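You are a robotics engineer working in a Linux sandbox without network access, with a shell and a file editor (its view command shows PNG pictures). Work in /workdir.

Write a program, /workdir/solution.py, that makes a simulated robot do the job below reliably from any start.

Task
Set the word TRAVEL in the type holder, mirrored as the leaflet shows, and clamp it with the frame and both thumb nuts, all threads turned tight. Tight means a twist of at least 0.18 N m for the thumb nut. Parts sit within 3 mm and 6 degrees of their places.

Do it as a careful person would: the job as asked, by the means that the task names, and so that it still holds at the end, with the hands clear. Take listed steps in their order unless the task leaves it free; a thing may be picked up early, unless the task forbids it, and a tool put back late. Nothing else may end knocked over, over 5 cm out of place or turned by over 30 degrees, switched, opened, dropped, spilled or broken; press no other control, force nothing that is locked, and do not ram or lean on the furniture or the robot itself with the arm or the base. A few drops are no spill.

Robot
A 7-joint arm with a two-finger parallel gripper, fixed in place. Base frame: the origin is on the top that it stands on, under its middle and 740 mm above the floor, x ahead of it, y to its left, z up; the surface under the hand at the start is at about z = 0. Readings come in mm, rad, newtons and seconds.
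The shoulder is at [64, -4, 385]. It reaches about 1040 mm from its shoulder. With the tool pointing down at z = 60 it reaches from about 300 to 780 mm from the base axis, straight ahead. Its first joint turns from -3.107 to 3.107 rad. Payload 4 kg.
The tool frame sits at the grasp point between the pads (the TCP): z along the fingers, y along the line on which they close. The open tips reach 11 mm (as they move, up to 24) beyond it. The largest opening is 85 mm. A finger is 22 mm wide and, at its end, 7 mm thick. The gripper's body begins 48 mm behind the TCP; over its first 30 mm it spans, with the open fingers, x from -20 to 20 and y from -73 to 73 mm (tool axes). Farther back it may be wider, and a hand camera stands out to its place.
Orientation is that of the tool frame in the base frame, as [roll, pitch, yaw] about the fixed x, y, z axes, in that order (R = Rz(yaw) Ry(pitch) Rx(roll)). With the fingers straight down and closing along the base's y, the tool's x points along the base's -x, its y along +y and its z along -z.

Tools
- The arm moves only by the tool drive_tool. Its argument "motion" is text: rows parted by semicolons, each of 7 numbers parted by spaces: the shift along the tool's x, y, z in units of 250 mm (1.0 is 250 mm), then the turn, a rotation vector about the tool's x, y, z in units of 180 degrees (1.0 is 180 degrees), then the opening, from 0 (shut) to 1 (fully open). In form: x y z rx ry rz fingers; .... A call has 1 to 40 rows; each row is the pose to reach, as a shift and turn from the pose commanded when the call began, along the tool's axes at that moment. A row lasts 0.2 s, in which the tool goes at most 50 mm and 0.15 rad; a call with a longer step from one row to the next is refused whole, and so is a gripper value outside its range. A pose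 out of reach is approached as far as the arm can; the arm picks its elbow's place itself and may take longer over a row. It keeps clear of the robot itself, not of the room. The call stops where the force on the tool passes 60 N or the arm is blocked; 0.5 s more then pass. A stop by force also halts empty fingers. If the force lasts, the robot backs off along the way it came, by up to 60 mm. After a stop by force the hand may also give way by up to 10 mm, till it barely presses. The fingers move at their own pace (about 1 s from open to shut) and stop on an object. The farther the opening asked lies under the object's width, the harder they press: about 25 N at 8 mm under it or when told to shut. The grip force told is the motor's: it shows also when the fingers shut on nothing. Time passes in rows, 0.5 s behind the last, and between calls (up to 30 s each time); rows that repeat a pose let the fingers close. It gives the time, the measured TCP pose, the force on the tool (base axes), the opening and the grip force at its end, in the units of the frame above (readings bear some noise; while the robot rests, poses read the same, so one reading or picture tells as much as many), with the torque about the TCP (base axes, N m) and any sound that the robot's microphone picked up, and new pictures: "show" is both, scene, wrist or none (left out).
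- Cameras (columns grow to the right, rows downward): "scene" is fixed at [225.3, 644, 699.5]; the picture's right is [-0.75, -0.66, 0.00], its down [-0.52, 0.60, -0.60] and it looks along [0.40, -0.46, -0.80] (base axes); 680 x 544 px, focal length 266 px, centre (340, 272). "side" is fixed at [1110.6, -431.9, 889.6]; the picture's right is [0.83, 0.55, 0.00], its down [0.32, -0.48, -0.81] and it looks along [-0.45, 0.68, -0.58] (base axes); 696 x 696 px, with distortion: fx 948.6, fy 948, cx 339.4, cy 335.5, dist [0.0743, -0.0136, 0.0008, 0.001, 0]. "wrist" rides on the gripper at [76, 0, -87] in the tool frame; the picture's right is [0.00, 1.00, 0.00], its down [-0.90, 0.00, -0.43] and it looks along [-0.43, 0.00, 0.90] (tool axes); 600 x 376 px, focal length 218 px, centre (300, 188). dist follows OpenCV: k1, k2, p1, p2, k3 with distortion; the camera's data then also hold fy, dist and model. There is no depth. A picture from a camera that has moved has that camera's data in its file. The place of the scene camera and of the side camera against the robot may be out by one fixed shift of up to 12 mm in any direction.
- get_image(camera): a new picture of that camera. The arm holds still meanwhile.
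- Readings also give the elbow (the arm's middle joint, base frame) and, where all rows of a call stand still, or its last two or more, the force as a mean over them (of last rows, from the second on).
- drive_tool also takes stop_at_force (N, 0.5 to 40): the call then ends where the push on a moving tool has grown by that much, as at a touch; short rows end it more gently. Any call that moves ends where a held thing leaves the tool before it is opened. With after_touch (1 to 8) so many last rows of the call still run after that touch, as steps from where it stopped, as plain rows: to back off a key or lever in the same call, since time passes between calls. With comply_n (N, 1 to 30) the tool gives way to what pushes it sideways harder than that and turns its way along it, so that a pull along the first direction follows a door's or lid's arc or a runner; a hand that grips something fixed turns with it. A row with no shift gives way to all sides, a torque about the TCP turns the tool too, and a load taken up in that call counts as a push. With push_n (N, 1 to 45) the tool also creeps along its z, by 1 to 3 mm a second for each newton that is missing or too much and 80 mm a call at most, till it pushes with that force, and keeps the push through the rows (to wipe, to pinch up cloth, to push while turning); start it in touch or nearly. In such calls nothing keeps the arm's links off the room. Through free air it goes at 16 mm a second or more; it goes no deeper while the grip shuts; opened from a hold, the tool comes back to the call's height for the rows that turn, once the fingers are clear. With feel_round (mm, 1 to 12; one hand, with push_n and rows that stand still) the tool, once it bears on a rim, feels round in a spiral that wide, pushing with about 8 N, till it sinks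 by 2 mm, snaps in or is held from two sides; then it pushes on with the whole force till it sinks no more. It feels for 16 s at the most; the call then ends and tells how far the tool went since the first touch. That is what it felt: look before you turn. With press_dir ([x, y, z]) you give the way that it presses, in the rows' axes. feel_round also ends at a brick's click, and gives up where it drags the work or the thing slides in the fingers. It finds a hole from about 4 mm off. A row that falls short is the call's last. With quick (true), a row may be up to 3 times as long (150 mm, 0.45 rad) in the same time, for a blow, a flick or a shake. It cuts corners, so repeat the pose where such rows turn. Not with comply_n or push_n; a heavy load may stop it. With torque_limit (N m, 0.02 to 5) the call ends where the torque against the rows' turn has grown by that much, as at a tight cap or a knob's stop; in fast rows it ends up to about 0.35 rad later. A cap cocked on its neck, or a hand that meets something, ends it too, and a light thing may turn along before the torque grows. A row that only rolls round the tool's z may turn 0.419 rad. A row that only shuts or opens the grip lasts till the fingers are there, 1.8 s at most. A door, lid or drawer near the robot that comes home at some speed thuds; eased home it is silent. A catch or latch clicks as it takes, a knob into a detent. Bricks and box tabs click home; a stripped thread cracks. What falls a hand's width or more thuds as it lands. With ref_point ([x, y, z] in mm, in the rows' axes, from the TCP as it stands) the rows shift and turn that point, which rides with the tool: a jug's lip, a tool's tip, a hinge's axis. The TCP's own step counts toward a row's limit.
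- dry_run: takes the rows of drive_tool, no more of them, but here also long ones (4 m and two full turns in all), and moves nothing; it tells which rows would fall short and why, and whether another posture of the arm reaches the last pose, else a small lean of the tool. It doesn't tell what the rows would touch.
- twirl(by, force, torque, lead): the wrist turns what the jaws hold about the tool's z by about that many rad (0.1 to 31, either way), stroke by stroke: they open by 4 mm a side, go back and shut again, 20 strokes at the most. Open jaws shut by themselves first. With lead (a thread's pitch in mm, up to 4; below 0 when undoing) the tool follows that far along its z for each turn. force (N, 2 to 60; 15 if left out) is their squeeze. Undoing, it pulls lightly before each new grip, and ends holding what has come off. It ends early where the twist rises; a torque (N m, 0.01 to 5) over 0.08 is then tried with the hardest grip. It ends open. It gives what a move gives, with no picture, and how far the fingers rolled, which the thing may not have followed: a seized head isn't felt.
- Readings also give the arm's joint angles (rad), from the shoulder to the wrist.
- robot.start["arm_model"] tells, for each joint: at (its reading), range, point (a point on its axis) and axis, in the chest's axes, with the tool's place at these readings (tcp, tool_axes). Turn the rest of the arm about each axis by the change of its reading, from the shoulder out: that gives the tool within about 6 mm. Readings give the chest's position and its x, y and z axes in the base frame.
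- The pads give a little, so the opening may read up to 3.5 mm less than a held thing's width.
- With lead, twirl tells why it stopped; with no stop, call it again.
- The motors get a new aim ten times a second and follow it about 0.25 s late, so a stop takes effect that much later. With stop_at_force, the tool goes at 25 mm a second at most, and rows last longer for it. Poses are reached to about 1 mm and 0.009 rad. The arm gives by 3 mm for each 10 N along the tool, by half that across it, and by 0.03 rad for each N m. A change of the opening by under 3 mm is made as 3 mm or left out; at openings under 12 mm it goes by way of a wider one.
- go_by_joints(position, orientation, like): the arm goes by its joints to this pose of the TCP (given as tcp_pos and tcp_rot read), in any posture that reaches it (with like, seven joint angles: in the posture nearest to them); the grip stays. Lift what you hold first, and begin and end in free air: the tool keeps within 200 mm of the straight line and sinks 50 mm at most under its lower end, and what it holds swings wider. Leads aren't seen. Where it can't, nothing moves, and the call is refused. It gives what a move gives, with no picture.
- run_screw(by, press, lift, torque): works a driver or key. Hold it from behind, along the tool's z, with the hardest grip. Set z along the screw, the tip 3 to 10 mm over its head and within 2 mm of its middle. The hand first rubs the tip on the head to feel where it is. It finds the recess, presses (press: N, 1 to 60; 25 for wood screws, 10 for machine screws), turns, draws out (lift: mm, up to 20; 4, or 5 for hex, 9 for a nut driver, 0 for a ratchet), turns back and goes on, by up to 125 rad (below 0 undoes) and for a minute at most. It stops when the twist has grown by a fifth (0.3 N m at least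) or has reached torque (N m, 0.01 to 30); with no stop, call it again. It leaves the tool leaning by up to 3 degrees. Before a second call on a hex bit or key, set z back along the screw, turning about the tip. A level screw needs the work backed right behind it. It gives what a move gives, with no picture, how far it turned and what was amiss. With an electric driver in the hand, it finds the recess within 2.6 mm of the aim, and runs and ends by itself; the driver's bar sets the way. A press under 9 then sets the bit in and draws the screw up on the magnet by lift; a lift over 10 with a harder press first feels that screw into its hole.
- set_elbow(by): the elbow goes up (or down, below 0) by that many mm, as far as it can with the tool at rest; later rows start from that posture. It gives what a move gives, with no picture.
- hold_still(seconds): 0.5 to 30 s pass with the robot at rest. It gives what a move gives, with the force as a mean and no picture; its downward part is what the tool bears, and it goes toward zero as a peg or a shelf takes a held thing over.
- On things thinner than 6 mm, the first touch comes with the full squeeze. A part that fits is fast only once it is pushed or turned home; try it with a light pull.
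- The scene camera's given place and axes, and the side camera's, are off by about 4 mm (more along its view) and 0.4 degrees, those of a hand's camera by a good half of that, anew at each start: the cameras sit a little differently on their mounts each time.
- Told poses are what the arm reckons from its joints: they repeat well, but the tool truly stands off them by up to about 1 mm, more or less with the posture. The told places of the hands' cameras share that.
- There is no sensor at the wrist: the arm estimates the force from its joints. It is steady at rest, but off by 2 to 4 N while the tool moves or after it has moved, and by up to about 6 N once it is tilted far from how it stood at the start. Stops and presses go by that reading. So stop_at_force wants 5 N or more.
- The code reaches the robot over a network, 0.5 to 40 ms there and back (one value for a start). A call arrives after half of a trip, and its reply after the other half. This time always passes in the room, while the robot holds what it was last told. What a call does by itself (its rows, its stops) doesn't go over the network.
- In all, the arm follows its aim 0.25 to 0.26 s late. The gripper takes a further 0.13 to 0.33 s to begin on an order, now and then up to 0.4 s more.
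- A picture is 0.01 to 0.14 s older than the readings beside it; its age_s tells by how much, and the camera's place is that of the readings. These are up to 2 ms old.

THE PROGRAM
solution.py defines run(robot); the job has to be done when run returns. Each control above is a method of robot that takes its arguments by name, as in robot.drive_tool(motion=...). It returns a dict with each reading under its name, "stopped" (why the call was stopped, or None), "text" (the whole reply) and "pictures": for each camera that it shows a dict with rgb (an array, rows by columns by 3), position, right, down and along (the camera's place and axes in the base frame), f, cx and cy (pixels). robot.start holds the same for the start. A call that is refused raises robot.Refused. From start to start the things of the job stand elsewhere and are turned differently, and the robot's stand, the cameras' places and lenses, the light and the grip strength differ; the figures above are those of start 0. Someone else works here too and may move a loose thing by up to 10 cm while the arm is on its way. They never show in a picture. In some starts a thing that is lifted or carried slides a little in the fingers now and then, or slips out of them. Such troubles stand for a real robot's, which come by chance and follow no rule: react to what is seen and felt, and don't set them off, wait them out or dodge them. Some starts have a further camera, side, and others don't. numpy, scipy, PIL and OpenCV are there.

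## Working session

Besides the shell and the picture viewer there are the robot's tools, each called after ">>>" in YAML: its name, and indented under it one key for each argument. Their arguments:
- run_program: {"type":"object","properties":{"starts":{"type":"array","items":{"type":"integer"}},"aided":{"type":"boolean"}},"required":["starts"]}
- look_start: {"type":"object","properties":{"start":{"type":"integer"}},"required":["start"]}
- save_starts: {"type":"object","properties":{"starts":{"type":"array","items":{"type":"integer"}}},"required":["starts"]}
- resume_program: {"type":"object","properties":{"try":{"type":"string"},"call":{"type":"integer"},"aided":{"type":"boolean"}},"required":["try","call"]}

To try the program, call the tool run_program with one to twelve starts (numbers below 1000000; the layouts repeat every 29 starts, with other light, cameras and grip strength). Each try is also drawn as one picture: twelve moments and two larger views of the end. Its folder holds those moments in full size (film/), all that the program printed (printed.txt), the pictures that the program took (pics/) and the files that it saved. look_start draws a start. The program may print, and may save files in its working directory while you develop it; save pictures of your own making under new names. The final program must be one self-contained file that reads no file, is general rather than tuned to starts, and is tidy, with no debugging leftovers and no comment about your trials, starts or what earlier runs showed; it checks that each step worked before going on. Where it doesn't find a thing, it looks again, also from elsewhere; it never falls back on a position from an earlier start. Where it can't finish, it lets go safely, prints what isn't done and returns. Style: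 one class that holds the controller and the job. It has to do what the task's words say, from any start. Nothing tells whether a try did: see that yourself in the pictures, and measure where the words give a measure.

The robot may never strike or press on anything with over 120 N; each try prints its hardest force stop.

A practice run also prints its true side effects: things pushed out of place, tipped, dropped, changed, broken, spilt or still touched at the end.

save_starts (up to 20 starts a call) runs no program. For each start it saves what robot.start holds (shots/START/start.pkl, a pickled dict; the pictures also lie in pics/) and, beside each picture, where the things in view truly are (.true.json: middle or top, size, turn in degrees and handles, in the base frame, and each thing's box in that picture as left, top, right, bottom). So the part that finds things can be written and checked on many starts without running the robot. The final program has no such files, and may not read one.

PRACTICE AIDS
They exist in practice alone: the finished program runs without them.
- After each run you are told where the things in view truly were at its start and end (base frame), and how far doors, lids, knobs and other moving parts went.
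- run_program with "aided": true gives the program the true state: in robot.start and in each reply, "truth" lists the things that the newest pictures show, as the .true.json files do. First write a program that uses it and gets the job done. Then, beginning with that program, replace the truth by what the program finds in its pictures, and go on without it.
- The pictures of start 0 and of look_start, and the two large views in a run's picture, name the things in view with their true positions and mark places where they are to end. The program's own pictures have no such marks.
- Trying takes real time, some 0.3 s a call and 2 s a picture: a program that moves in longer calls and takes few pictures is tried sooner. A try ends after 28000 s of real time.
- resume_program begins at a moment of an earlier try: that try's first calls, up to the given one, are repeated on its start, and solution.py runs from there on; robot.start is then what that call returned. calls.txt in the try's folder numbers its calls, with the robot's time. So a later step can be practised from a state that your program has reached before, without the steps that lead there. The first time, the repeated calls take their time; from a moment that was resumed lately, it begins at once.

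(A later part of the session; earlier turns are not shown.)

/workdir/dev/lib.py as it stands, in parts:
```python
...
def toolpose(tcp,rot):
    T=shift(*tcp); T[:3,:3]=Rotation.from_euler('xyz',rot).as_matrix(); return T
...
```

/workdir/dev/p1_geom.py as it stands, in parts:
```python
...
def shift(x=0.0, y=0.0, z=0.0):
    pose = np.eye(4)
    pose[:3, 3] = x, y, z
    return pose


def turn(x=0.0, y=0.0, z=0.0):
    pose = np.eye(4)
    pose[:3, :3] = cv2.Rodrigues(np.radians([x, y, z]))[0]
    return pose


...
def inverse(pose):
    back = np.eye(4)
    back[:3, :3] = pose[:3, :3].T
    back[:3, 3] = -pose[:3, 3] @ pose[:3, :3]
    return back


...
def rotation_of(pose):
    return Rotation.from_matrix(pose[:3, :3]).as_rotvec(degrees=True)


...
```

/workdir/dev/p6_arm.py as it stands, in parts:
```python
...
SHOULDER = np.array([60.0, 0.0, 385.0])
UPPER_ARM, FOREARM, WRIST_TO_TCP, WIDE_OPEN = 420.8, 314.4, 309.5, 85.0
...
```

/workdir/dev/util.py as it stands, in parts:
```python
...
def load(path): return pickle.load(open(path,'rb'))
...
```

```bash
cd /workdir && cat dev/p4_parts.py; cat dev/layouts.py; cat runs/018*/log.txt
```

```text
# ---------------------------------------------------------------- the loose parts

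WORD = "TRAVEL"
SORT_HEIGHT, NUT_HEIGHT, FRAME_HEIGHT = 23.0, 14.0, 26.0

# Centre lines of the mirrored letters as seen from above, as x + iy. F and K are the spare sorts.
GLYPHS = {
    "T": [[-6 + 5.8j, 6 + 5.8j], [5.8j, -7j]],
    "R": [[4.8 - 7j, 4.8 + 5.8j, -1.5 + 5.8j, -4.4 + 4.3j, -4.4 + 1.5j, -1.5, 4.8], [-0.2, -5.4 - 6.7j]],
    "A": [[-5.25 - 6.9j, 5.8j, 5.25 - 6.9j], [-3.2 - 2.4j, 3.2 - 2.4j]],
    "V": [[-5.25 + 6.9j, -5.8j, 5.25 + 6.9j]],
    "E": [[-5.5 + 5.8j, 4.3 + 5.8j, 4.3 - 5.8j, -5.5 - 5.8j], [4.3, -3.7]],
    "L": [[4.3 + 7j, 4.3 - 5.8j, -5.5 - 5.8j]],
    "F": [[-5.5 + 5.8j, 4.3 + 5.8j, 4.3 - 7j], [4.3, -3.7]],
    "K": [[4.8 + 7j, 4.8 - 7j], [4.8 - 0.7j, -5.6 + 6.5j], [1 + 1.7j, -5.4 - 6.7j]],
}
FACE = grid(spread(-6.8, 6.8, 0.5), spread(-7.3, 7.3, 0.5), [SORT_HEIGHT])
DISC = np.array([point for point in grid(range(-8, 9), range(-8, 9), [0]) if np.linalg.norm(point) < 8.2])


def box_edges(*boxes, step=2.5):
    rows = []
    for corners in boxes:
        for axis, (i, j) in product(range(3), product((0, 1), repeat=2)):
            a = np.roll([corners[0, axis], corners[i, axis - 2], corners[j, axis - 1]], axis)
            line = outline([a, a + np.eye(3)[axis] * (corners[1] - corners[0])], step=step)
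            rows.append(line[:len(line) // 2])
    return np.vstack(rows)


SORT_BOXES = [box(8, 10, (0, 16)), box(7.4, 8.2, (14, 20.5)), box(7.1, 7.6, (20, 21.8))]
SORT = SimpleNamespace(edges=box_edges(*SORT_BOXES[:2], step=2), boxes=SORT_BOXES, dark=[False, False, True])
NUT = SimpleNamespace(edges=outline(circle(12.95, NUT_HEIGHT, 32), circle(3.0, NUT_HEIGHT, 20)), dark=[False] * 4,
                      boxes=[box(x, y, (0, NUT_HEIGHT)) for x, y in ((12.7, 4), (10.8, 8), (8, 10.8), (4, 12.7))])
FRAME_BOXES = ([box(59.5, span, (22, 26)) for span in ((-18, -8.7), (8.7, 18))]
               + [box(sorted((side * a, side * b)), 18, z) for side in (-1, 1)
                  for a, b, z in ((50, 59.5, (22, 26)), (55, 59.5, (0, 26)), (55, 110, (0, 5)))])
FRAME = SimpleNamespace(
    edges=outline(rectangle(59.5, 18, 26), rectangle(50, 8.7, 26),
                  *[rectangle(span, 18, z) for span in ((-110, -56), (56, 110)) for z in (0, 5)],
                  *[circle(3.7, 5, 12, x) for x in (-STUD_X, STUD_X)]),
    boxes=FRAME_BOXES)
LUMP = SimpleNamespace(boxes=[box(x, y, (0, 29)) for x, y in ((15, 7), (11, 11), (7, 15))])
SORT.cloud, NUT.cloud, FRAME.cloud, LUMP.cloud = (skin(shape.boxes, 4) for shape in (SORT, NUT, FRAME, LUMP))


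def shape_of(kind):
    """Kinds are a letter, "sort" (letter unread), "nut", "frame", "spot" (not looked at yet) and "other"."""
    return {"nut": NUT, "frame": FRAME, "spot": LUMP, "other": LUMP}.get(kind, SORT)


def centre_of(part):
    return apply(part.pose, shape_of(part.kind).cloud.mean(0))


def gap_to(part, place):
    """Level distance from the part's middle to the place."""
    return np.linalg.norm(centre_of(part)[:2] - place[:2])


def seat_x(index):
    """Where along the slot the word's letter belongs: the first at the +X end, as the type prints mirrored."""
    return 16.1 * (2.5 - index)


def upright(part):
    return part.pose[2, 2] > 0.9


def ink(letter, points):
    """How much of the letter's raised stroke lies at these points of a sort's face."""
    points, cover = points[..., 0] + 1j * points[..., 1], 0.0
    for stroke in GLYPHS[letter]:
        for a, b in zip(stroke, stroke[1:]):
            local = (points - a) * abs(b - a) / (b - a)
            depth = np.minimum(1.2 - abs(local.imag), np.minimum(local.real, abs(b - a) - local.real))
            cover = cover + np.clip(0.5 + depth, 0, 1)
    return np.minimum(cover, 1)


def normalised(values):
    values = values - values.mean(-1, keepdims=True)
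    return values / (np.linalg.norm(values, axis=-1, keepdims=True) + 1e-6)


def shine(view, points):
    return sample(view.rgb, project(view, points))[..., :2].sum(-1)


@lru_cache(maxsize=None)
def turned_glyphs():
    return normalised(np.array([ink(letter, placed(grid([0], [0], -np.arange(0, 360, 10)), DISC)) for letter in GLYPHS]))


def fit_glyph(views, pose, letter, free=(0, 1, 2, 5)):
    """Move a sort's pose till its letter lies on the pictures. Returns the pose and the correlation."""
    wanted = normalised(ink(letter, FACE))

    def misfit(there):
        return np.concatenate([normalised(shine(view, apply(there, FACE))) - wanted for view in views])

    ways = np.eye(6)[list(free)] * [0.3, 0.3, 0.5, 2, 2, 2]
    for _ in range(8):
        face = pose @ shift(z=SORT_HEIGHT)
        down = shift(z=-SORT_HEIGHT)
        slopes = np.stack([misfit(face @ nudge(way) @ down) - misfit(face @ nudge(-way) @ down) for way in ways], 1) / 2
        steps = np.linalg.solve(slopes.T @ slopes + 1e-5 * np.eye(len(ways)), -slopes.T @ misfit(pose))
        pose = face @ nudge(steps.clip(-3, 3) @ ways) @ down
    return pose, 1 - 0.5 * np.sum(misfit(pose) ** 2) / len(views)


def read_sort(views, spot, levels):
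    """The upright sort near the spot that fits best, as letter, pose and correlation."""
    places = grid(spot[0] + np.arange(-11, 12), spot[1] + np.arange(-11, 12), levels)
    patches = sum(normalised(shine(view, places[:, None] + DISC + [0, 0, SORT_HEIGHT])) for view in views)
    scores = patches @ turned_glyphs().transpose(0, 2, 1)
    fits = []
    for index in np.argsort(-scores.max((1, 2)))[:4]:
        place, yaw = np.unravel_index(scores[index].argmax(), scores[index].shape)
        letter = list(GLYPHS)[index]
        fits.append((letter, *fit_glyph(views, level(*places[place], 10 * yaw), letter)))
    return max(fits, key=lambda fit: fit[2])


def brassiness(colour, wood):
    """From 0 to 1: yellower than the table, or a pale glint."""
    red, yellow, bright = np.moveaxis(colour - wood, -1, 0)
    glint = np.minimum((bright - 0.3) / 0.1, (-red - 0.06) / 0.03) * (yellow > -0.15)
    return np.clip(np.maximum((yellow - 0.14) / 0.14, glint), 0, 1)


def outline_fit(views, pose, shape, spot, wood):
    """How well the shape's brass and dark parts cover those in the pictures around the spot (1 at best)."""
    cost, area = 0.0, 0
    for view in views:
        points = grid(spread(-26, 26, 0.8), spread(-26, 26, 0.8), [0]) + spot
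        colour = sample(view.colour, project(view, points))
        brass = brassiness(colour, wood)
        dark = np.clip((wood[2] - colour[:, 2] - 0.5) / 0.25, 0, 1) * (1 - brass)
        eye = apply(inverse(pose), view.camera[:3, 3])
        far = eye + 2 * (apply(inverse(pose), points) - eye)
        depth = np.array([ray_entry(eye, far, corners) for corners in shape.boxes])
        on = np.isfinite(depth.min(0))
        face = on & np.array(shape.dark)[depth.argmin(0)]
        near = np.isfinite(ray_entry(eye, far, np.array([np.min(shape.boxes, (0, 1)) - 5, np.max(shape.boxes, (0, 1)) + 5])))
        cost += np.where(face, 1 - dark - 0.7 * brass, np.where(on, 1 - brass + dark, near * (brass + 0.4 * dark))).sum()
        area += on.sum()
    return 1 - cost / max(area, 1)


def fit_fallen(views, spot, z, wood):
    """A sort on its side or face, or a nut on its rim, near the spot: as kind, pose and score."""
    rests = [("sort", SORT, shift(-10.5, 0, 8) @ turn(y=90), 3), ("sort", SORT, shift(0, 10.5, 10) @ turn(x=90), 4),
             ("sort", SORT, shift(z=SORT_HEIGHT) @ turn(x=180), 5), ("nut", NUT, shift(0, 7, 13) @ turn(x=90), 4)]
    fits = []
    for (kind, shape, rest, axis), yaw in product(rests, range(0, 360, 20)):
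        pose, _, share = fit_edges(views, level(*spot, z, yaw) @ rest, shape, (6, 4, 3, 2), (0, 1, 2, axis))
        if (pose @ inverse(rest))[2, 3] > -3:
            fits.append((kind, pose, outline_fit(views, pose, shape, [*spot, z + 10], wood) + 0.2 * share))
    return max(fits, key=lambda fit: fit[2], default=(None, None, 0.0))


def plain_wood(view, wood):
    """1 where the picture shows nothing but the table."""
    red, yellow, bright = np.moveaxis(cv2.GaussianBlur(view.colour, (0, 0), 1.0) - wood, -1, 0)
    slope = np.hypot(*np.gradient(bright))
    return ((abs(red) < 0.11) & (yellow > -0.08) & (yellow < 0.14) & (slope < 0.025)).astype(np.float32)


def map_table(views, images, points, leaflet):
    """The images' mean value at each of the points, over the views that show it; NaN where none does."""
    total, count = np.zeros(len(points)), np.zeros(len(points))
    for view, image in zip(views, images):
        eye = view.camera[:3, 3]
        seen = in_sight(view, points) & (np.linalg.norm(points[:, :2] - eye[:2], axis=1) < 1.3 * eye[2])
        seen[seen] = ~behind_leaflet(leaflet, eye, points[seen])
        total += seen * sample(image, project(view, points))
        count += seen
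    return total / np.where(count > 0, count, np.nan)


def frame_scores(view, poses):
    """How much each pose looks like the frame: dark rails and feet with a lighter window and surround."""
    dark = [probe(view, poses, grid(xs, ys, [z])) for xs, ys, z in (
        ([-104, -80], [-11, 11], 5), ([80, 104], [-11, 11], 5), ([-35, 0, 35], [-13.5], 26), ([-35, 0, 35], [13.5], 26))]
    light = [probe(view, poses, grid(xs, ys, [5])) for xs, ys in (
        ([-100, 100], [-28]), ([-100, 100], [28]), ([-120], [-8, 8]), ([120], [-8, 8]))]
    return np.nan_to_num(np.sort(light, 0)[1, :, 2] * 0.5 + np.min(light, 0)[:, 2] * 0.5 - np.max(dark, 0)[:, 2])


def find_frame(view, wood):
    """The best pose for the frame lying on the table in this view, and its score."""
    red, yellow, bright = np.moveaxis(view.colour - wood, -1, 0)
    spots = ground(view, np.argwhere((bright < -0.45) & (yellow < -0.08) & view.free)[:, ::-1] + 0.5, 26)[:, :2]
    spots = np.unique(np.rint(spots[np.linalg.norm(spots - view.camera[:2, 3], axis=1) < 400] / 7) * 7, axis=0)[:2500]
    if not len(spots):
        return None, 0.0
    yaws = np.arange(0, 360, 4.0)
    back = placed(grid([0], [0], yaws), [(0, 13.5, 0)])[:, 0, :2]
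    poses = np.column_stack([(spots[:, None] + back).reshape(-1, 2), np.tile(yaws, len(spots))])
    poses = poses[frame_scores(view, poses).argmax()] + grid(spread(-10, 10, 2), spread(-10, 10, 2), spread(-4, 4, 1))
    scores = frame_scores(view, poses)
    x, y, yaw = poses[scores >= scores.max() - 0.05].mean(0)
    return level(x, y, 0, yaw), scores.max()
import json,glob,numpy as np,cv2,pickle
def things(s):
    T={}
    for f in glob.glob(f'/workdir/shots/{s}/pics/*.true.json'):
        d=json.load(open(f)); d=d['things'] if isinstance(d,dict) else d
        for x in d: T[(x['name'],tuple(np.round(np.array(x['centre'][:2])/3)))]=x
    return list(T.values())
CANDS=[((455,500),90),((455,400),90),((450,-455),0)]+[(c,45) for c in [(569.2,-73.6),(604.5,-38.2),(639.9,-2.9),(533.8,-108.9),(675.2,32.5),(392.4,527.5)]]
def holder(T):
    best=None
    for H,hy in CANDS:
        H=np.array(H,float); a=np.radians(hy); u=np.array([np.cos(a),np.sin(a)]); v=np.array([-u[1],u[0]]); c=0
        for t in T:
            p=np.array(t['centre'][:2])
            if t['name']=='type board': c+=10*np.linalg.norm(H-215*u-25*v-p)
            if t['name']=='leaflet': c+=min(400,np.linalg.norm(H-40*u+255*v-p))+5*min(40,abs(t['yaw']-hy))
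            if t['name']=='clamp frame': c+=np.linalg.norm(H+50*u-120*v-p)+5*abs((t['yaw']-hy+90)%180-90)
        if best is None or c<best[0]: best=(c,H,hy,u,v)
    return best[1:]
STARTS=[s for s in range(29) if s!=14]+[43]
if __name__=='__main__':
    import sys; sys.path.insert(0,'dev')
    from util import sheet
    ims=[]
    for s in STARTS:
        T=things(s); H,hy,u,v=holder(T); k=.36
        im=np.full((330,400,3),235,np.uint8)
        def px(p):
            d=np.asarray(p,float)[...,:2]-H; return np.stack([250+k*d@u,150-k*d@v],-1).round().astype(np.int32)
        def box(c,sz,yaw,col,th=1):
            a=np.radians(yaw); e=np.array([np.cos(a),np.sin(a)]); f=np.array([-e[1],e[0]])
            P=np.array([np.array(c[:2])+i*e*sz[0]/2+j*f*sz[1]/2 for i,j in((-1,-1),(1,-1),(1,1),(-1,1))])
            cv2.polylines(im,[px(P)],True,col,th) if th>0 else cv2.fillPoly(im,[px(P)],col)
        box(H,(250,74),hy,(90,90,90)); box(H+80*v,(22,80),hy,(0,0,200),-1)
        cv2.circle(im,tuple(px([60,0]).tolist()),int(50*k),(0,0,0),2); cv2.circle(im,tuple(px([60,0]).tolist()),int(720*k),(255,170,170),1);cv2.circle(im,tuple(px([60,0]).tolist()),int(250*k),(255,170,170),1)
        for t in T:
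            n=t['name']
            if 'sort' in n: box(t['centre'],t['size'],t['yaw'],(0,140,200),-1); cv2.putText(im,n[7].upper()+('*' if t['tilt'] else ''),tuple((px(t['centre'])+[3,-3]).tolist()),0,.35,(0,0,0))
            elif 'nut' in n: cv2.circle(im,tuple(px(t['centre']).tolist()),5,(0,160,0),-1)
            elif 'frame' in n: box(t['centre'],t['size'],t['yaw'],(0,0,0),-1)
            elif n in('type board','leaflet'): box(t['centre'],t['size'],t['yaw'],(200,0,0))
            else: box(t['centre'],t['size'],t['yaw'],(180,100,180))
        cv2.putText(im,str(s),(5,20),0,.6,(0,0,0),2); cv2.rectangle(im,(0,0),(399,329),(0,0,0)); ims.append(im)
    sheet(ims,5)
move    dt 6.7 real 3.4 [540, 0, 360, 0, 0] q [25, 28, 40, 83, -18, 75, 17] c [0, 25, 0, 82, 0, 72, 0]
elbow   dt 1.0 real 0.5 [540, 0, 360, 0, 0] q [21, 27, 34, 83, -16, 74, 14] c [0, 25, 0, 82, 0, 72, 0] out of reach, approached as far as the arm can: row 1
move    dt 2.1 real 1.1 [499, 0, 150, 0, 0] q [17, 40, 25, 108, -26, 39, 24] c [0, 38, 0, 107, 0, 35, 0]
move    dt 5.1 real 2.6 [500, 0, 150, 150, 0] q [-11, 39, -16, 106, 17, 36, 134] c [0, 38, 0, 107, 0, 35, 150]
elbow   dt 1.5 real 0.8 [500, 1, 150, 150, 0] q [0, 38, 1, 107, -1, 35, 151] c [0, 38, 0, 107, 0, 35, 150] out of reach, approached as far as the arm can: row 1
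joints  dt 0.8 real 0.4 [500, 1, 150, 150, 0] q [-1, 38, -1, 107, 1, 35, 149] c [0, 38, 0, 107, 0, 35, 150]
move    dt 10.0 real 4.9 [500, 0, 150, 210, 0] q [41, 59, 71, 108, -63, 65, -94] c [0, 38, 0, 107, 0, 35, -150]
move    dt 5.2 real 2.4 [500, 0, 150, 0, 0] q [25, 43, 39, 108, -39, 43, 36] c [0, 38, 0, 107, 0, 35, 0]
joints  dt 2.6 real 1.4 [500, 0, 150, 0, 0] q [0, 38, 0, 107, 0, 35, 0] c [0, 38, 0, 107, 0, 35, 0]
move    dt 1.7 real 0.8 [340, 0, 150, 0, 0] q [0, 27, 0, 136, 1, 17, -1] c [0, 27, 0, 136, 0, 17, 0]
move    dt 4.4 real 2.0 [340, 0, 150, 120, 0] q [-24, 31, -31, 136, 43, 23, 76] c [0, 27, 0, 136, 0, 17, 120]
elbow   dt 1.1 real 0.8 [340, 0, 150, 120, 0] q [-18, 29, -24, 136, 34, 20, 85] c [0, 27, 0, 136, 0, 17, 120] out of reach, approached as far as the arm can: row 1
joints  dt 2.5 real 1.1 [340, 1, 150, 120, 0] q [-1, 27, -1, 136, 1, 17, 119] c [0, 27, 0, 137, 0, 17, 120]
move    dt 1.3 real 0.7 [340, 0, 150, 120, 15] q [-25, 33, -16, 128, -6, 30, 136] c [-12, 31, 0, 128, -21, 32, 152]
elbow   dt 0.8 real 0.4 [340, 0, 150, 120, 15] q [-25, 33, -16, 128, -6, 30, 136] c [-12, 31, 0, 128, -21, 32, 151] out of reach, approached as far as the arm can: row 1
move    dt 4.3 real 2.8 [340, 0, 150, 0, 0] q [24, 29, 32, 138, -42, 22, 44] c [0, 27, 0, 137, 0, 16, 0]
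move    dt 1.7 real 0.8 [500, -1, 150, 0, 0] q [24, 42, 37, 108, -36, 42, 33] c [0, 38, 0, 107, 0, 35, 0]
elbow   dt 1.3 real 1.0 [500, 0, 150, 0, 0] q [16, 39, 23, 107, -23, 38, 21] c [0, 38, 0, 107, 0, 35, 0] out of reach, approached as far as the arm can: row 1
joints  dt 1.9 real 0.9 [501, -1, 150, 0, 0] q [0, 38, 0, 107, 0, 35, 1] c [0, 38, 0, 107, 0, 35, 0]
move    dt 2.9 real 1.5 [460, 0, 150, 56, 50] q [-77, 73, -61, 127, 48, 10, 50] c [-36, 49, 0, 129, -85, 50, 176]
move    dt 2.3 real 1.2 [461, 0, 150, 56, 0] q [-25, 41, -37, 114, 39, 38, 19] c [0, 35, 0, 115, 0, 31, 56]
move    dt 6.6 real 3.1 [460, 0, 150, 236, 0] q [8, 35, 12, 115, -13, 32, -111] c [0, 35, 0, 115, 0, 31, -124]
elbow   dt 0.8 real 0.4 [460, 0, 150, 236, 0] q [8, 35, 12, 115, -13, 32, -111] c [0, 35, 0, 115, 0, 31, -124] out of reach, approached as far as the arm can: row 1
joints  dt 1.3 real 0.6 [460, 0, 150, 236, 0] q [1, 35, 2, 115, -2, 31, -121] c [0, 35, 0, 115, 0, 31, -124]
joints  dt 3.3 real 1.6 [560, 100, 150, -60, 0] q [12, 44, 1, 92, -2, 43, -70] c [11, 44, 0, 92, 0, 44, -71]
joints  dt 0.7 real 0.5 [562, 100, 150, -60, 0] q [12, 44, 1, 92, -2, 44, -70] c [11, 44, 0, 92, 0, 44, -71]
joints  dt 10.2 real 4.9 [340, 0, 149, 120, 0] q [-1, 27, -1, 137, 2, 16, 118] c [0, 27, 0, 137, 1, 16, 119]
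joints  dt 2.9 real 1.6 [560, 1, 150, 165, 0] q [-2, 43, -3, 94, 3, 43, 162] c [0, 43, 0, 94, 0, 43, 165]
feel    dt 4.7 real 2.2 [560, 0, 120, 165, 0] q [-5, 47, -8, 95, 10, 39, 157] c [0, 46, 0, 95, 0, 39, 165]
joints  dt 16.7 real 7.7 [600, 50, 150, 200, 0] q [7, 47, 3, 85, -3, 48, -162] c [5, 47, 0, 85, 0, 48, -165]
feel    dt 4.8 real 2.2 [600, 50, 119, 200, 0] q [8, 50, 6, 86, -6, 45, -160] c [5, 50, 0, 85, 0, 44, -165]
```

```bash
cd /workdir && ls runs | tail -8; cat runs/017_start1/log.txt | head -30; cat > /tmp/fk.py <<'E'
exec(open('/workdir/dev/lib.py').read())
def tool_at(joints):
    q1, q2, q3, q4, q5, q6, q7 = joints
    elbow = shift(*SHOULDER) @ turn(z=q1) @ turn(y=q2) @ turn(z=-q3) @ shift(z=UPPER_ARM)
    wrist = elbow @ turn(y=q4) @ turn(z=-q5) @ shift(z=FOREARM)
    return wrist @ turn(y=q6) @ turn(z=180 - q7) @ shift(z=WRIST_TO_TCP)
import layouts
for s in layouts.STARTS:
    d=pickle.load(open(f'/workdir/shots/{s}/start.pkl','rb'))
    q=np.degrees(d['joint angles']); T=toolpose(d['tcp_pos'],d['tcp_rot']); E=inverse(T)@tool_at(q)
    print(s,q.round(),np.round(d['tcp_pos']),E[:3,3].round(1),rotation_of(E).round(2),d['chest position'])
E
python /tmp/fk.py
```

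```text
013_start0
014_start0
015_start0
016_start0
017_start1
017_start17
017_start5
018_start0
locate_holder [] t=0 call=0 pic=0
locate_leaflet [] t=9 call=5 pic=2
-> [<view>, <view>] 
calibrate [[<view>, <view>]] t=13 call=9 pic=4
!! calibrate: the holder's edges don't fit
recover [] t=13 call=9 pic=4
locate_holder [] t=13 call=9 pic=4
locate_leaflet [] t=19 call=13 pic=6
-> [<view>, <view>] 
calibrate [[<view>, <view>]] t=23 call=17 pic=8
!! calibrate: the holder's edges don't fit
recover [] t=23 call=17 pic=8
locate_holder [] t=23 call=17 pic=8
locate_leaflet [] t=29 call=21 pic=10
-> [<view>, <view>] 
calibrate [[<view>, <view>]] t=33 call=25 pic=12
!! calibrate: the holder's edges don't fit
recover [] t=33 call=25 pic=12
locate_holder [] t=33 call=25 pic=12
locate_leaflet [] t=38 call=29 pic=14
-> [<view>, <view>] 
calibrate [[<view>, <view>]] t=42 call=33 pic=16
!! calibrate: the holder's edges don't fit
recover [] t=42 call=33 pic=16
locate_holder [] t=42 call=33 pic=16
locate_leaflet [] t=48 call=37 pic=18
-> [<view>, <view>] 
calibrate [[<view>, <view>]] t=52 call=41 pic=20
!! calibrate: the holder's edges don't fit
recover [] t=52 call=41 pic=20
0 [  42.   49.   84.   87.  -48.   87. -138.] [544.   0. 329.] [ 13.4   1.8 -10.1] [-0.01  0.04  0.01] [0.0, -0.1, 384.8]
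1 [   4.   34.   39.   90.  -23.   65. -139.] [ 516. -172.  289.] [ 6.8  1.  -5. ] [ 0.08 -0.08 -0.08] [-0.0, -0.0, 384.8]
2 [-20.  41. -53.  89.  35.  68. 141.] [536.  89. 281.] [-9.   0.6  5.9] [ 0.02  0.   -0.02] [-0.1, -0.1, 384.9]
3 [ -8.  20. -44.  98.  15.  68. 140.] [416. 167. 354.] [-8.3  1.5  2.8] [ 0.02  0.07 -0.1 ] [0.0, -0.0, 384.7]
4 [ -51.   33.    4.   85.   -3.   62. -124.] [ 361. -406.  280.] [ 1.4 -0.4 -0.8] [ 0.08  0.03 -0.04] [-0.0, -0.1, 384.8]
5 [ 49.  34. -10.  85.   6.  62. 120.] [353. 414. 280.] [-1.7  1.1  0.8] [-0.02  0.01  0.08] [0.1, 0.1, 384.8]
6 [ 29.  27. -13. 100.   7.  54. 135.] [403. 275. 269.] [-3.   0.5  0.6] [-0.01 -0.04 -0.06] [-0.1, -0.2, 384.8]
7 [ 57.  32.  -5.  81.   3.  67. 117.] [310. 446. 312.] [-2.3  0.4 -0.2] [-0.05 -0.08 -0.01] [-0.1, 0.0, 384.9]
8 [-16.  31. -49.  88.  24.  72. 143.] [497. 120. 345.] [-9.1  0.6  5. ] [ 0.02  0.01 -0.01] [-0.0, 0.1, 384.9]
9 [ 70.  21.  -5.  90.   2.  69. 104.] [180. 423. 358.] [-1.4  0.5  0.7] [ 0.03 -0.03 -0.08] [-0.0, -0.0, 384.6]
10 [ -4.  36. -40.  87.  24.  66. 139.] [517. 169. 294.] [-7.3  2.2  4.4] [ 0.02 -0.02 -0.02] [0.1, -0.1, 384.7]
11 [ 20.  39. -20.  81.  14.  62. 138.] [513. 279. 256.] [-3.6  0.6  2.8] [-0.04 -0.03 -0.  ] [-0.0, -0.1, 384.8]
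12 [ -47.   30.   16.   80.   -8.   70. -116.] [ 339. -424.  330.] [ 2.9  1.2 -2.4] [ 0.1  -0.02  0.1 ] [-0.0, 0.1, 384.8]
13 [-15.  31. -46.  99.  25.  61. 141.] [474. 117. 290.] [-9.1  1.1  4.2] [-0.08 -0.1   0.02] [0.0, 0.1, 385.0]
15 [ -12.   28.   28.   81.  -13.   75. -140.] [ 489. -237.  361.] [ 5.7  0.4 -2.8] [0.03 0.05 0.09] [0.1, -0.1, 384.9]
16 [  27.   35.   53.   92.  -30.   68. -147.] [530. -45. 297.] [ 9.2 -0.9 -6.5] [-0.01  0.   -0.04] [-0.0, 0.0, 384.8]
17 [ -31.   28.   14.   79.   -7.   74. -135.] [ 442. -315.  361.] [ 2.6 -0.  -2. ] [ 0.11 -0.04 -0.05] [-0.1, -0.1, 384.7]
18 [   4.   38.   41.   81.  -25.   71. -140.] [ 552. -172.  300.] [ 6.6  1.7 -5.6] [ 0.01  0.03 -0.06] [-0.0, 0.1, 384.7]
19 [ -1.  30. -40.  88.  20.  69. 138.] [481. 191. 331.] [-7.4  2.1  3.4] [ 0.06 -0.06 -0.08] [-0.0, 0.1, 384.8]
20 [-26.  44. -61.  88.  40.  72. 139.] [540.  64. 289.] [-10.8   0.9   7.4] [ 0.01 -0.05  0.07] [-0.0, -0.1, 384.8]
21 [ -42.   32.    6.   93.   -4.   56. -131.] [ 396. -346.  255.] [ 1.2  0.8 -0.7] [-0.05 -0.06 -0.02] [-0.1, 0.1, 384.7]
22 [  15.   36.   44.   91.  -27.   64. -144.] [ 534. -104.  275.] [ 7.6 -0.2 -5.3] [0.1  0.04 0.08] [-0.0, 0.0, 384.7]
23 [  14.   32.   48.   85.  -25.   74. -143.] [ 528. -129.  338.] [ 9.1  1.6 -4.8] [-0.05  0.09 -0.12] [0.2, -0.1, 384.7]
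24 [73. 21. -7. 98.  3. 61. 99.] [149. 416. 314.] [-1.4  1.9  0.3] [-0.06  0.02  0.08] [-0.0, 0.1, 384.9]
25 [ -2.  30. -38.  98.  21.  58. 137.] [463. 172. 277.] [-7.1  1.1  3.3] [-0.   -0.03 -0.04] [-0.0, -0.1, 384.6]
26 [ -49.   18.    4.   94.   -1.   68. -127.] [ 323. -327.  360.] [ 1.4 -1.  -0.3] [ 0.03 -0.04  0.09] [0.1, 0.0, 384.7]
27 [  14.   38.   46.   93.  -30.   62. -140.] [ 530. -118.  257.] [ 7.4  1.1 -6. ] [-0.01 -0.04 -0.01] [-0.0, -0.1, 385.0]
28 [-95.  27.   6.  92.  -3.  61. -78.] [ -16. -459.  300.] [ 1.1  1.6 -0.2] [-0.04 -0.    0.06] [-0.1, -0.0, 384.9]
43 [-20.  20. -51. 107.  17.  61. 143.] [403. 119. 324.] [-9.9 -0.3  3.5] [-0.01  0.09 -0.02] [-0.1, 0.0, 384.8]
```

View /tmp/o.png

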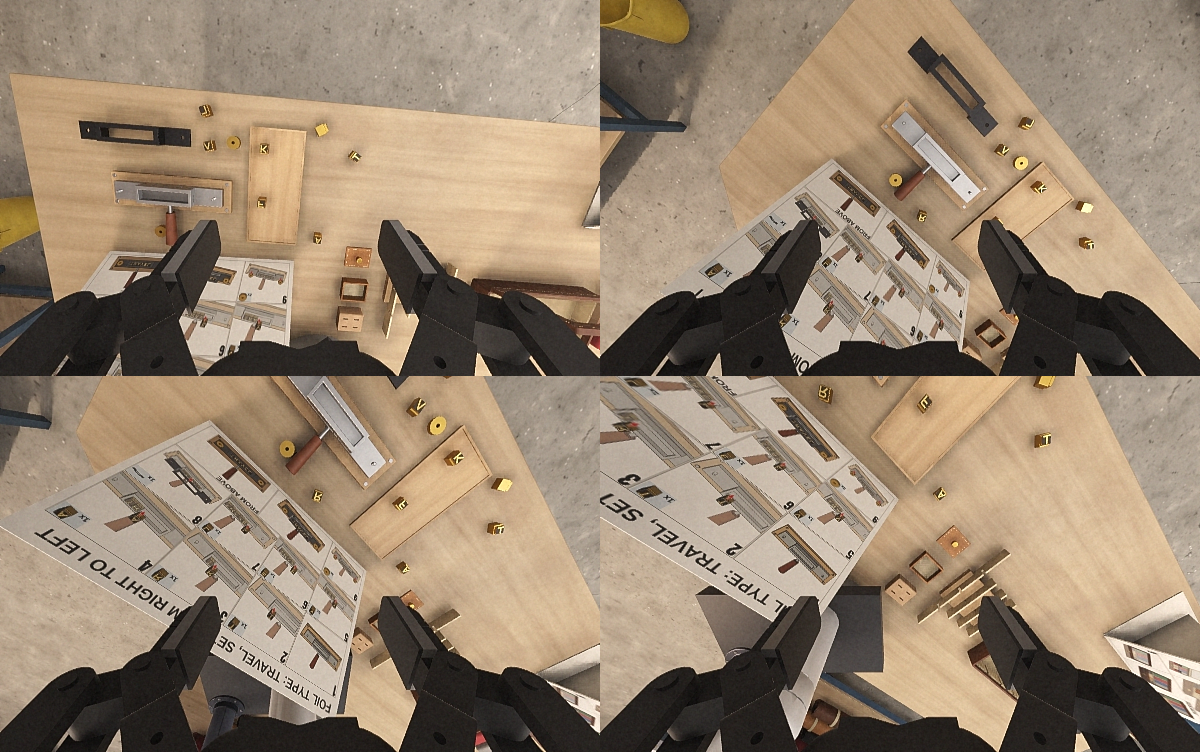

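```bash
cd /workdir && cat > /tmp/fk.py <<'E'
exec(open('/workdir/dev/lib.py').read())
def tool_at(joints,p):
    q1, q2, q3, q4, q5, q6, q7 = joints
    elbow = shift(*SHOULDER) @ turn(z=q1) @ turn(y=q2) @ shift(y=p[0]) @ turn(z=-q3) @ shift(0,p[1],UPPER_ARM)
    wrist = elbow @ turn(y=q4) @ turn(z=-q5) @ shift(z=FOREARM)
    return wrist @ turn(y=q6) @ turn(z=180 - q7) @ shift(z=WRIST_TO_TCP)
import layouts
D=[pickle.load(open(f'/workdir/shots/{s}/start.pkl','rb')) for s in layouts.STARTS]
f=lambda p: np.concatenate([tool_at(np.degrees(d['joint angles']),p)[:3,3]-d['tcp_pos'] for d in D])
r=least_squares(f,[0,0]); print(r.x,abs(r.fun).max(),r.fun.std())
r=least_squares(lambda p:f([p[0],-p[0]]),[0]); print(r.x,abs(r.fun).max(),r.fun.std())
E
python /tmp/fk.py
```

```text
[-11.74  13.03] 1.0589587241695426 0.4368847968655824
[-12.38] 2.0961790401859446 0.8256515393204789
```

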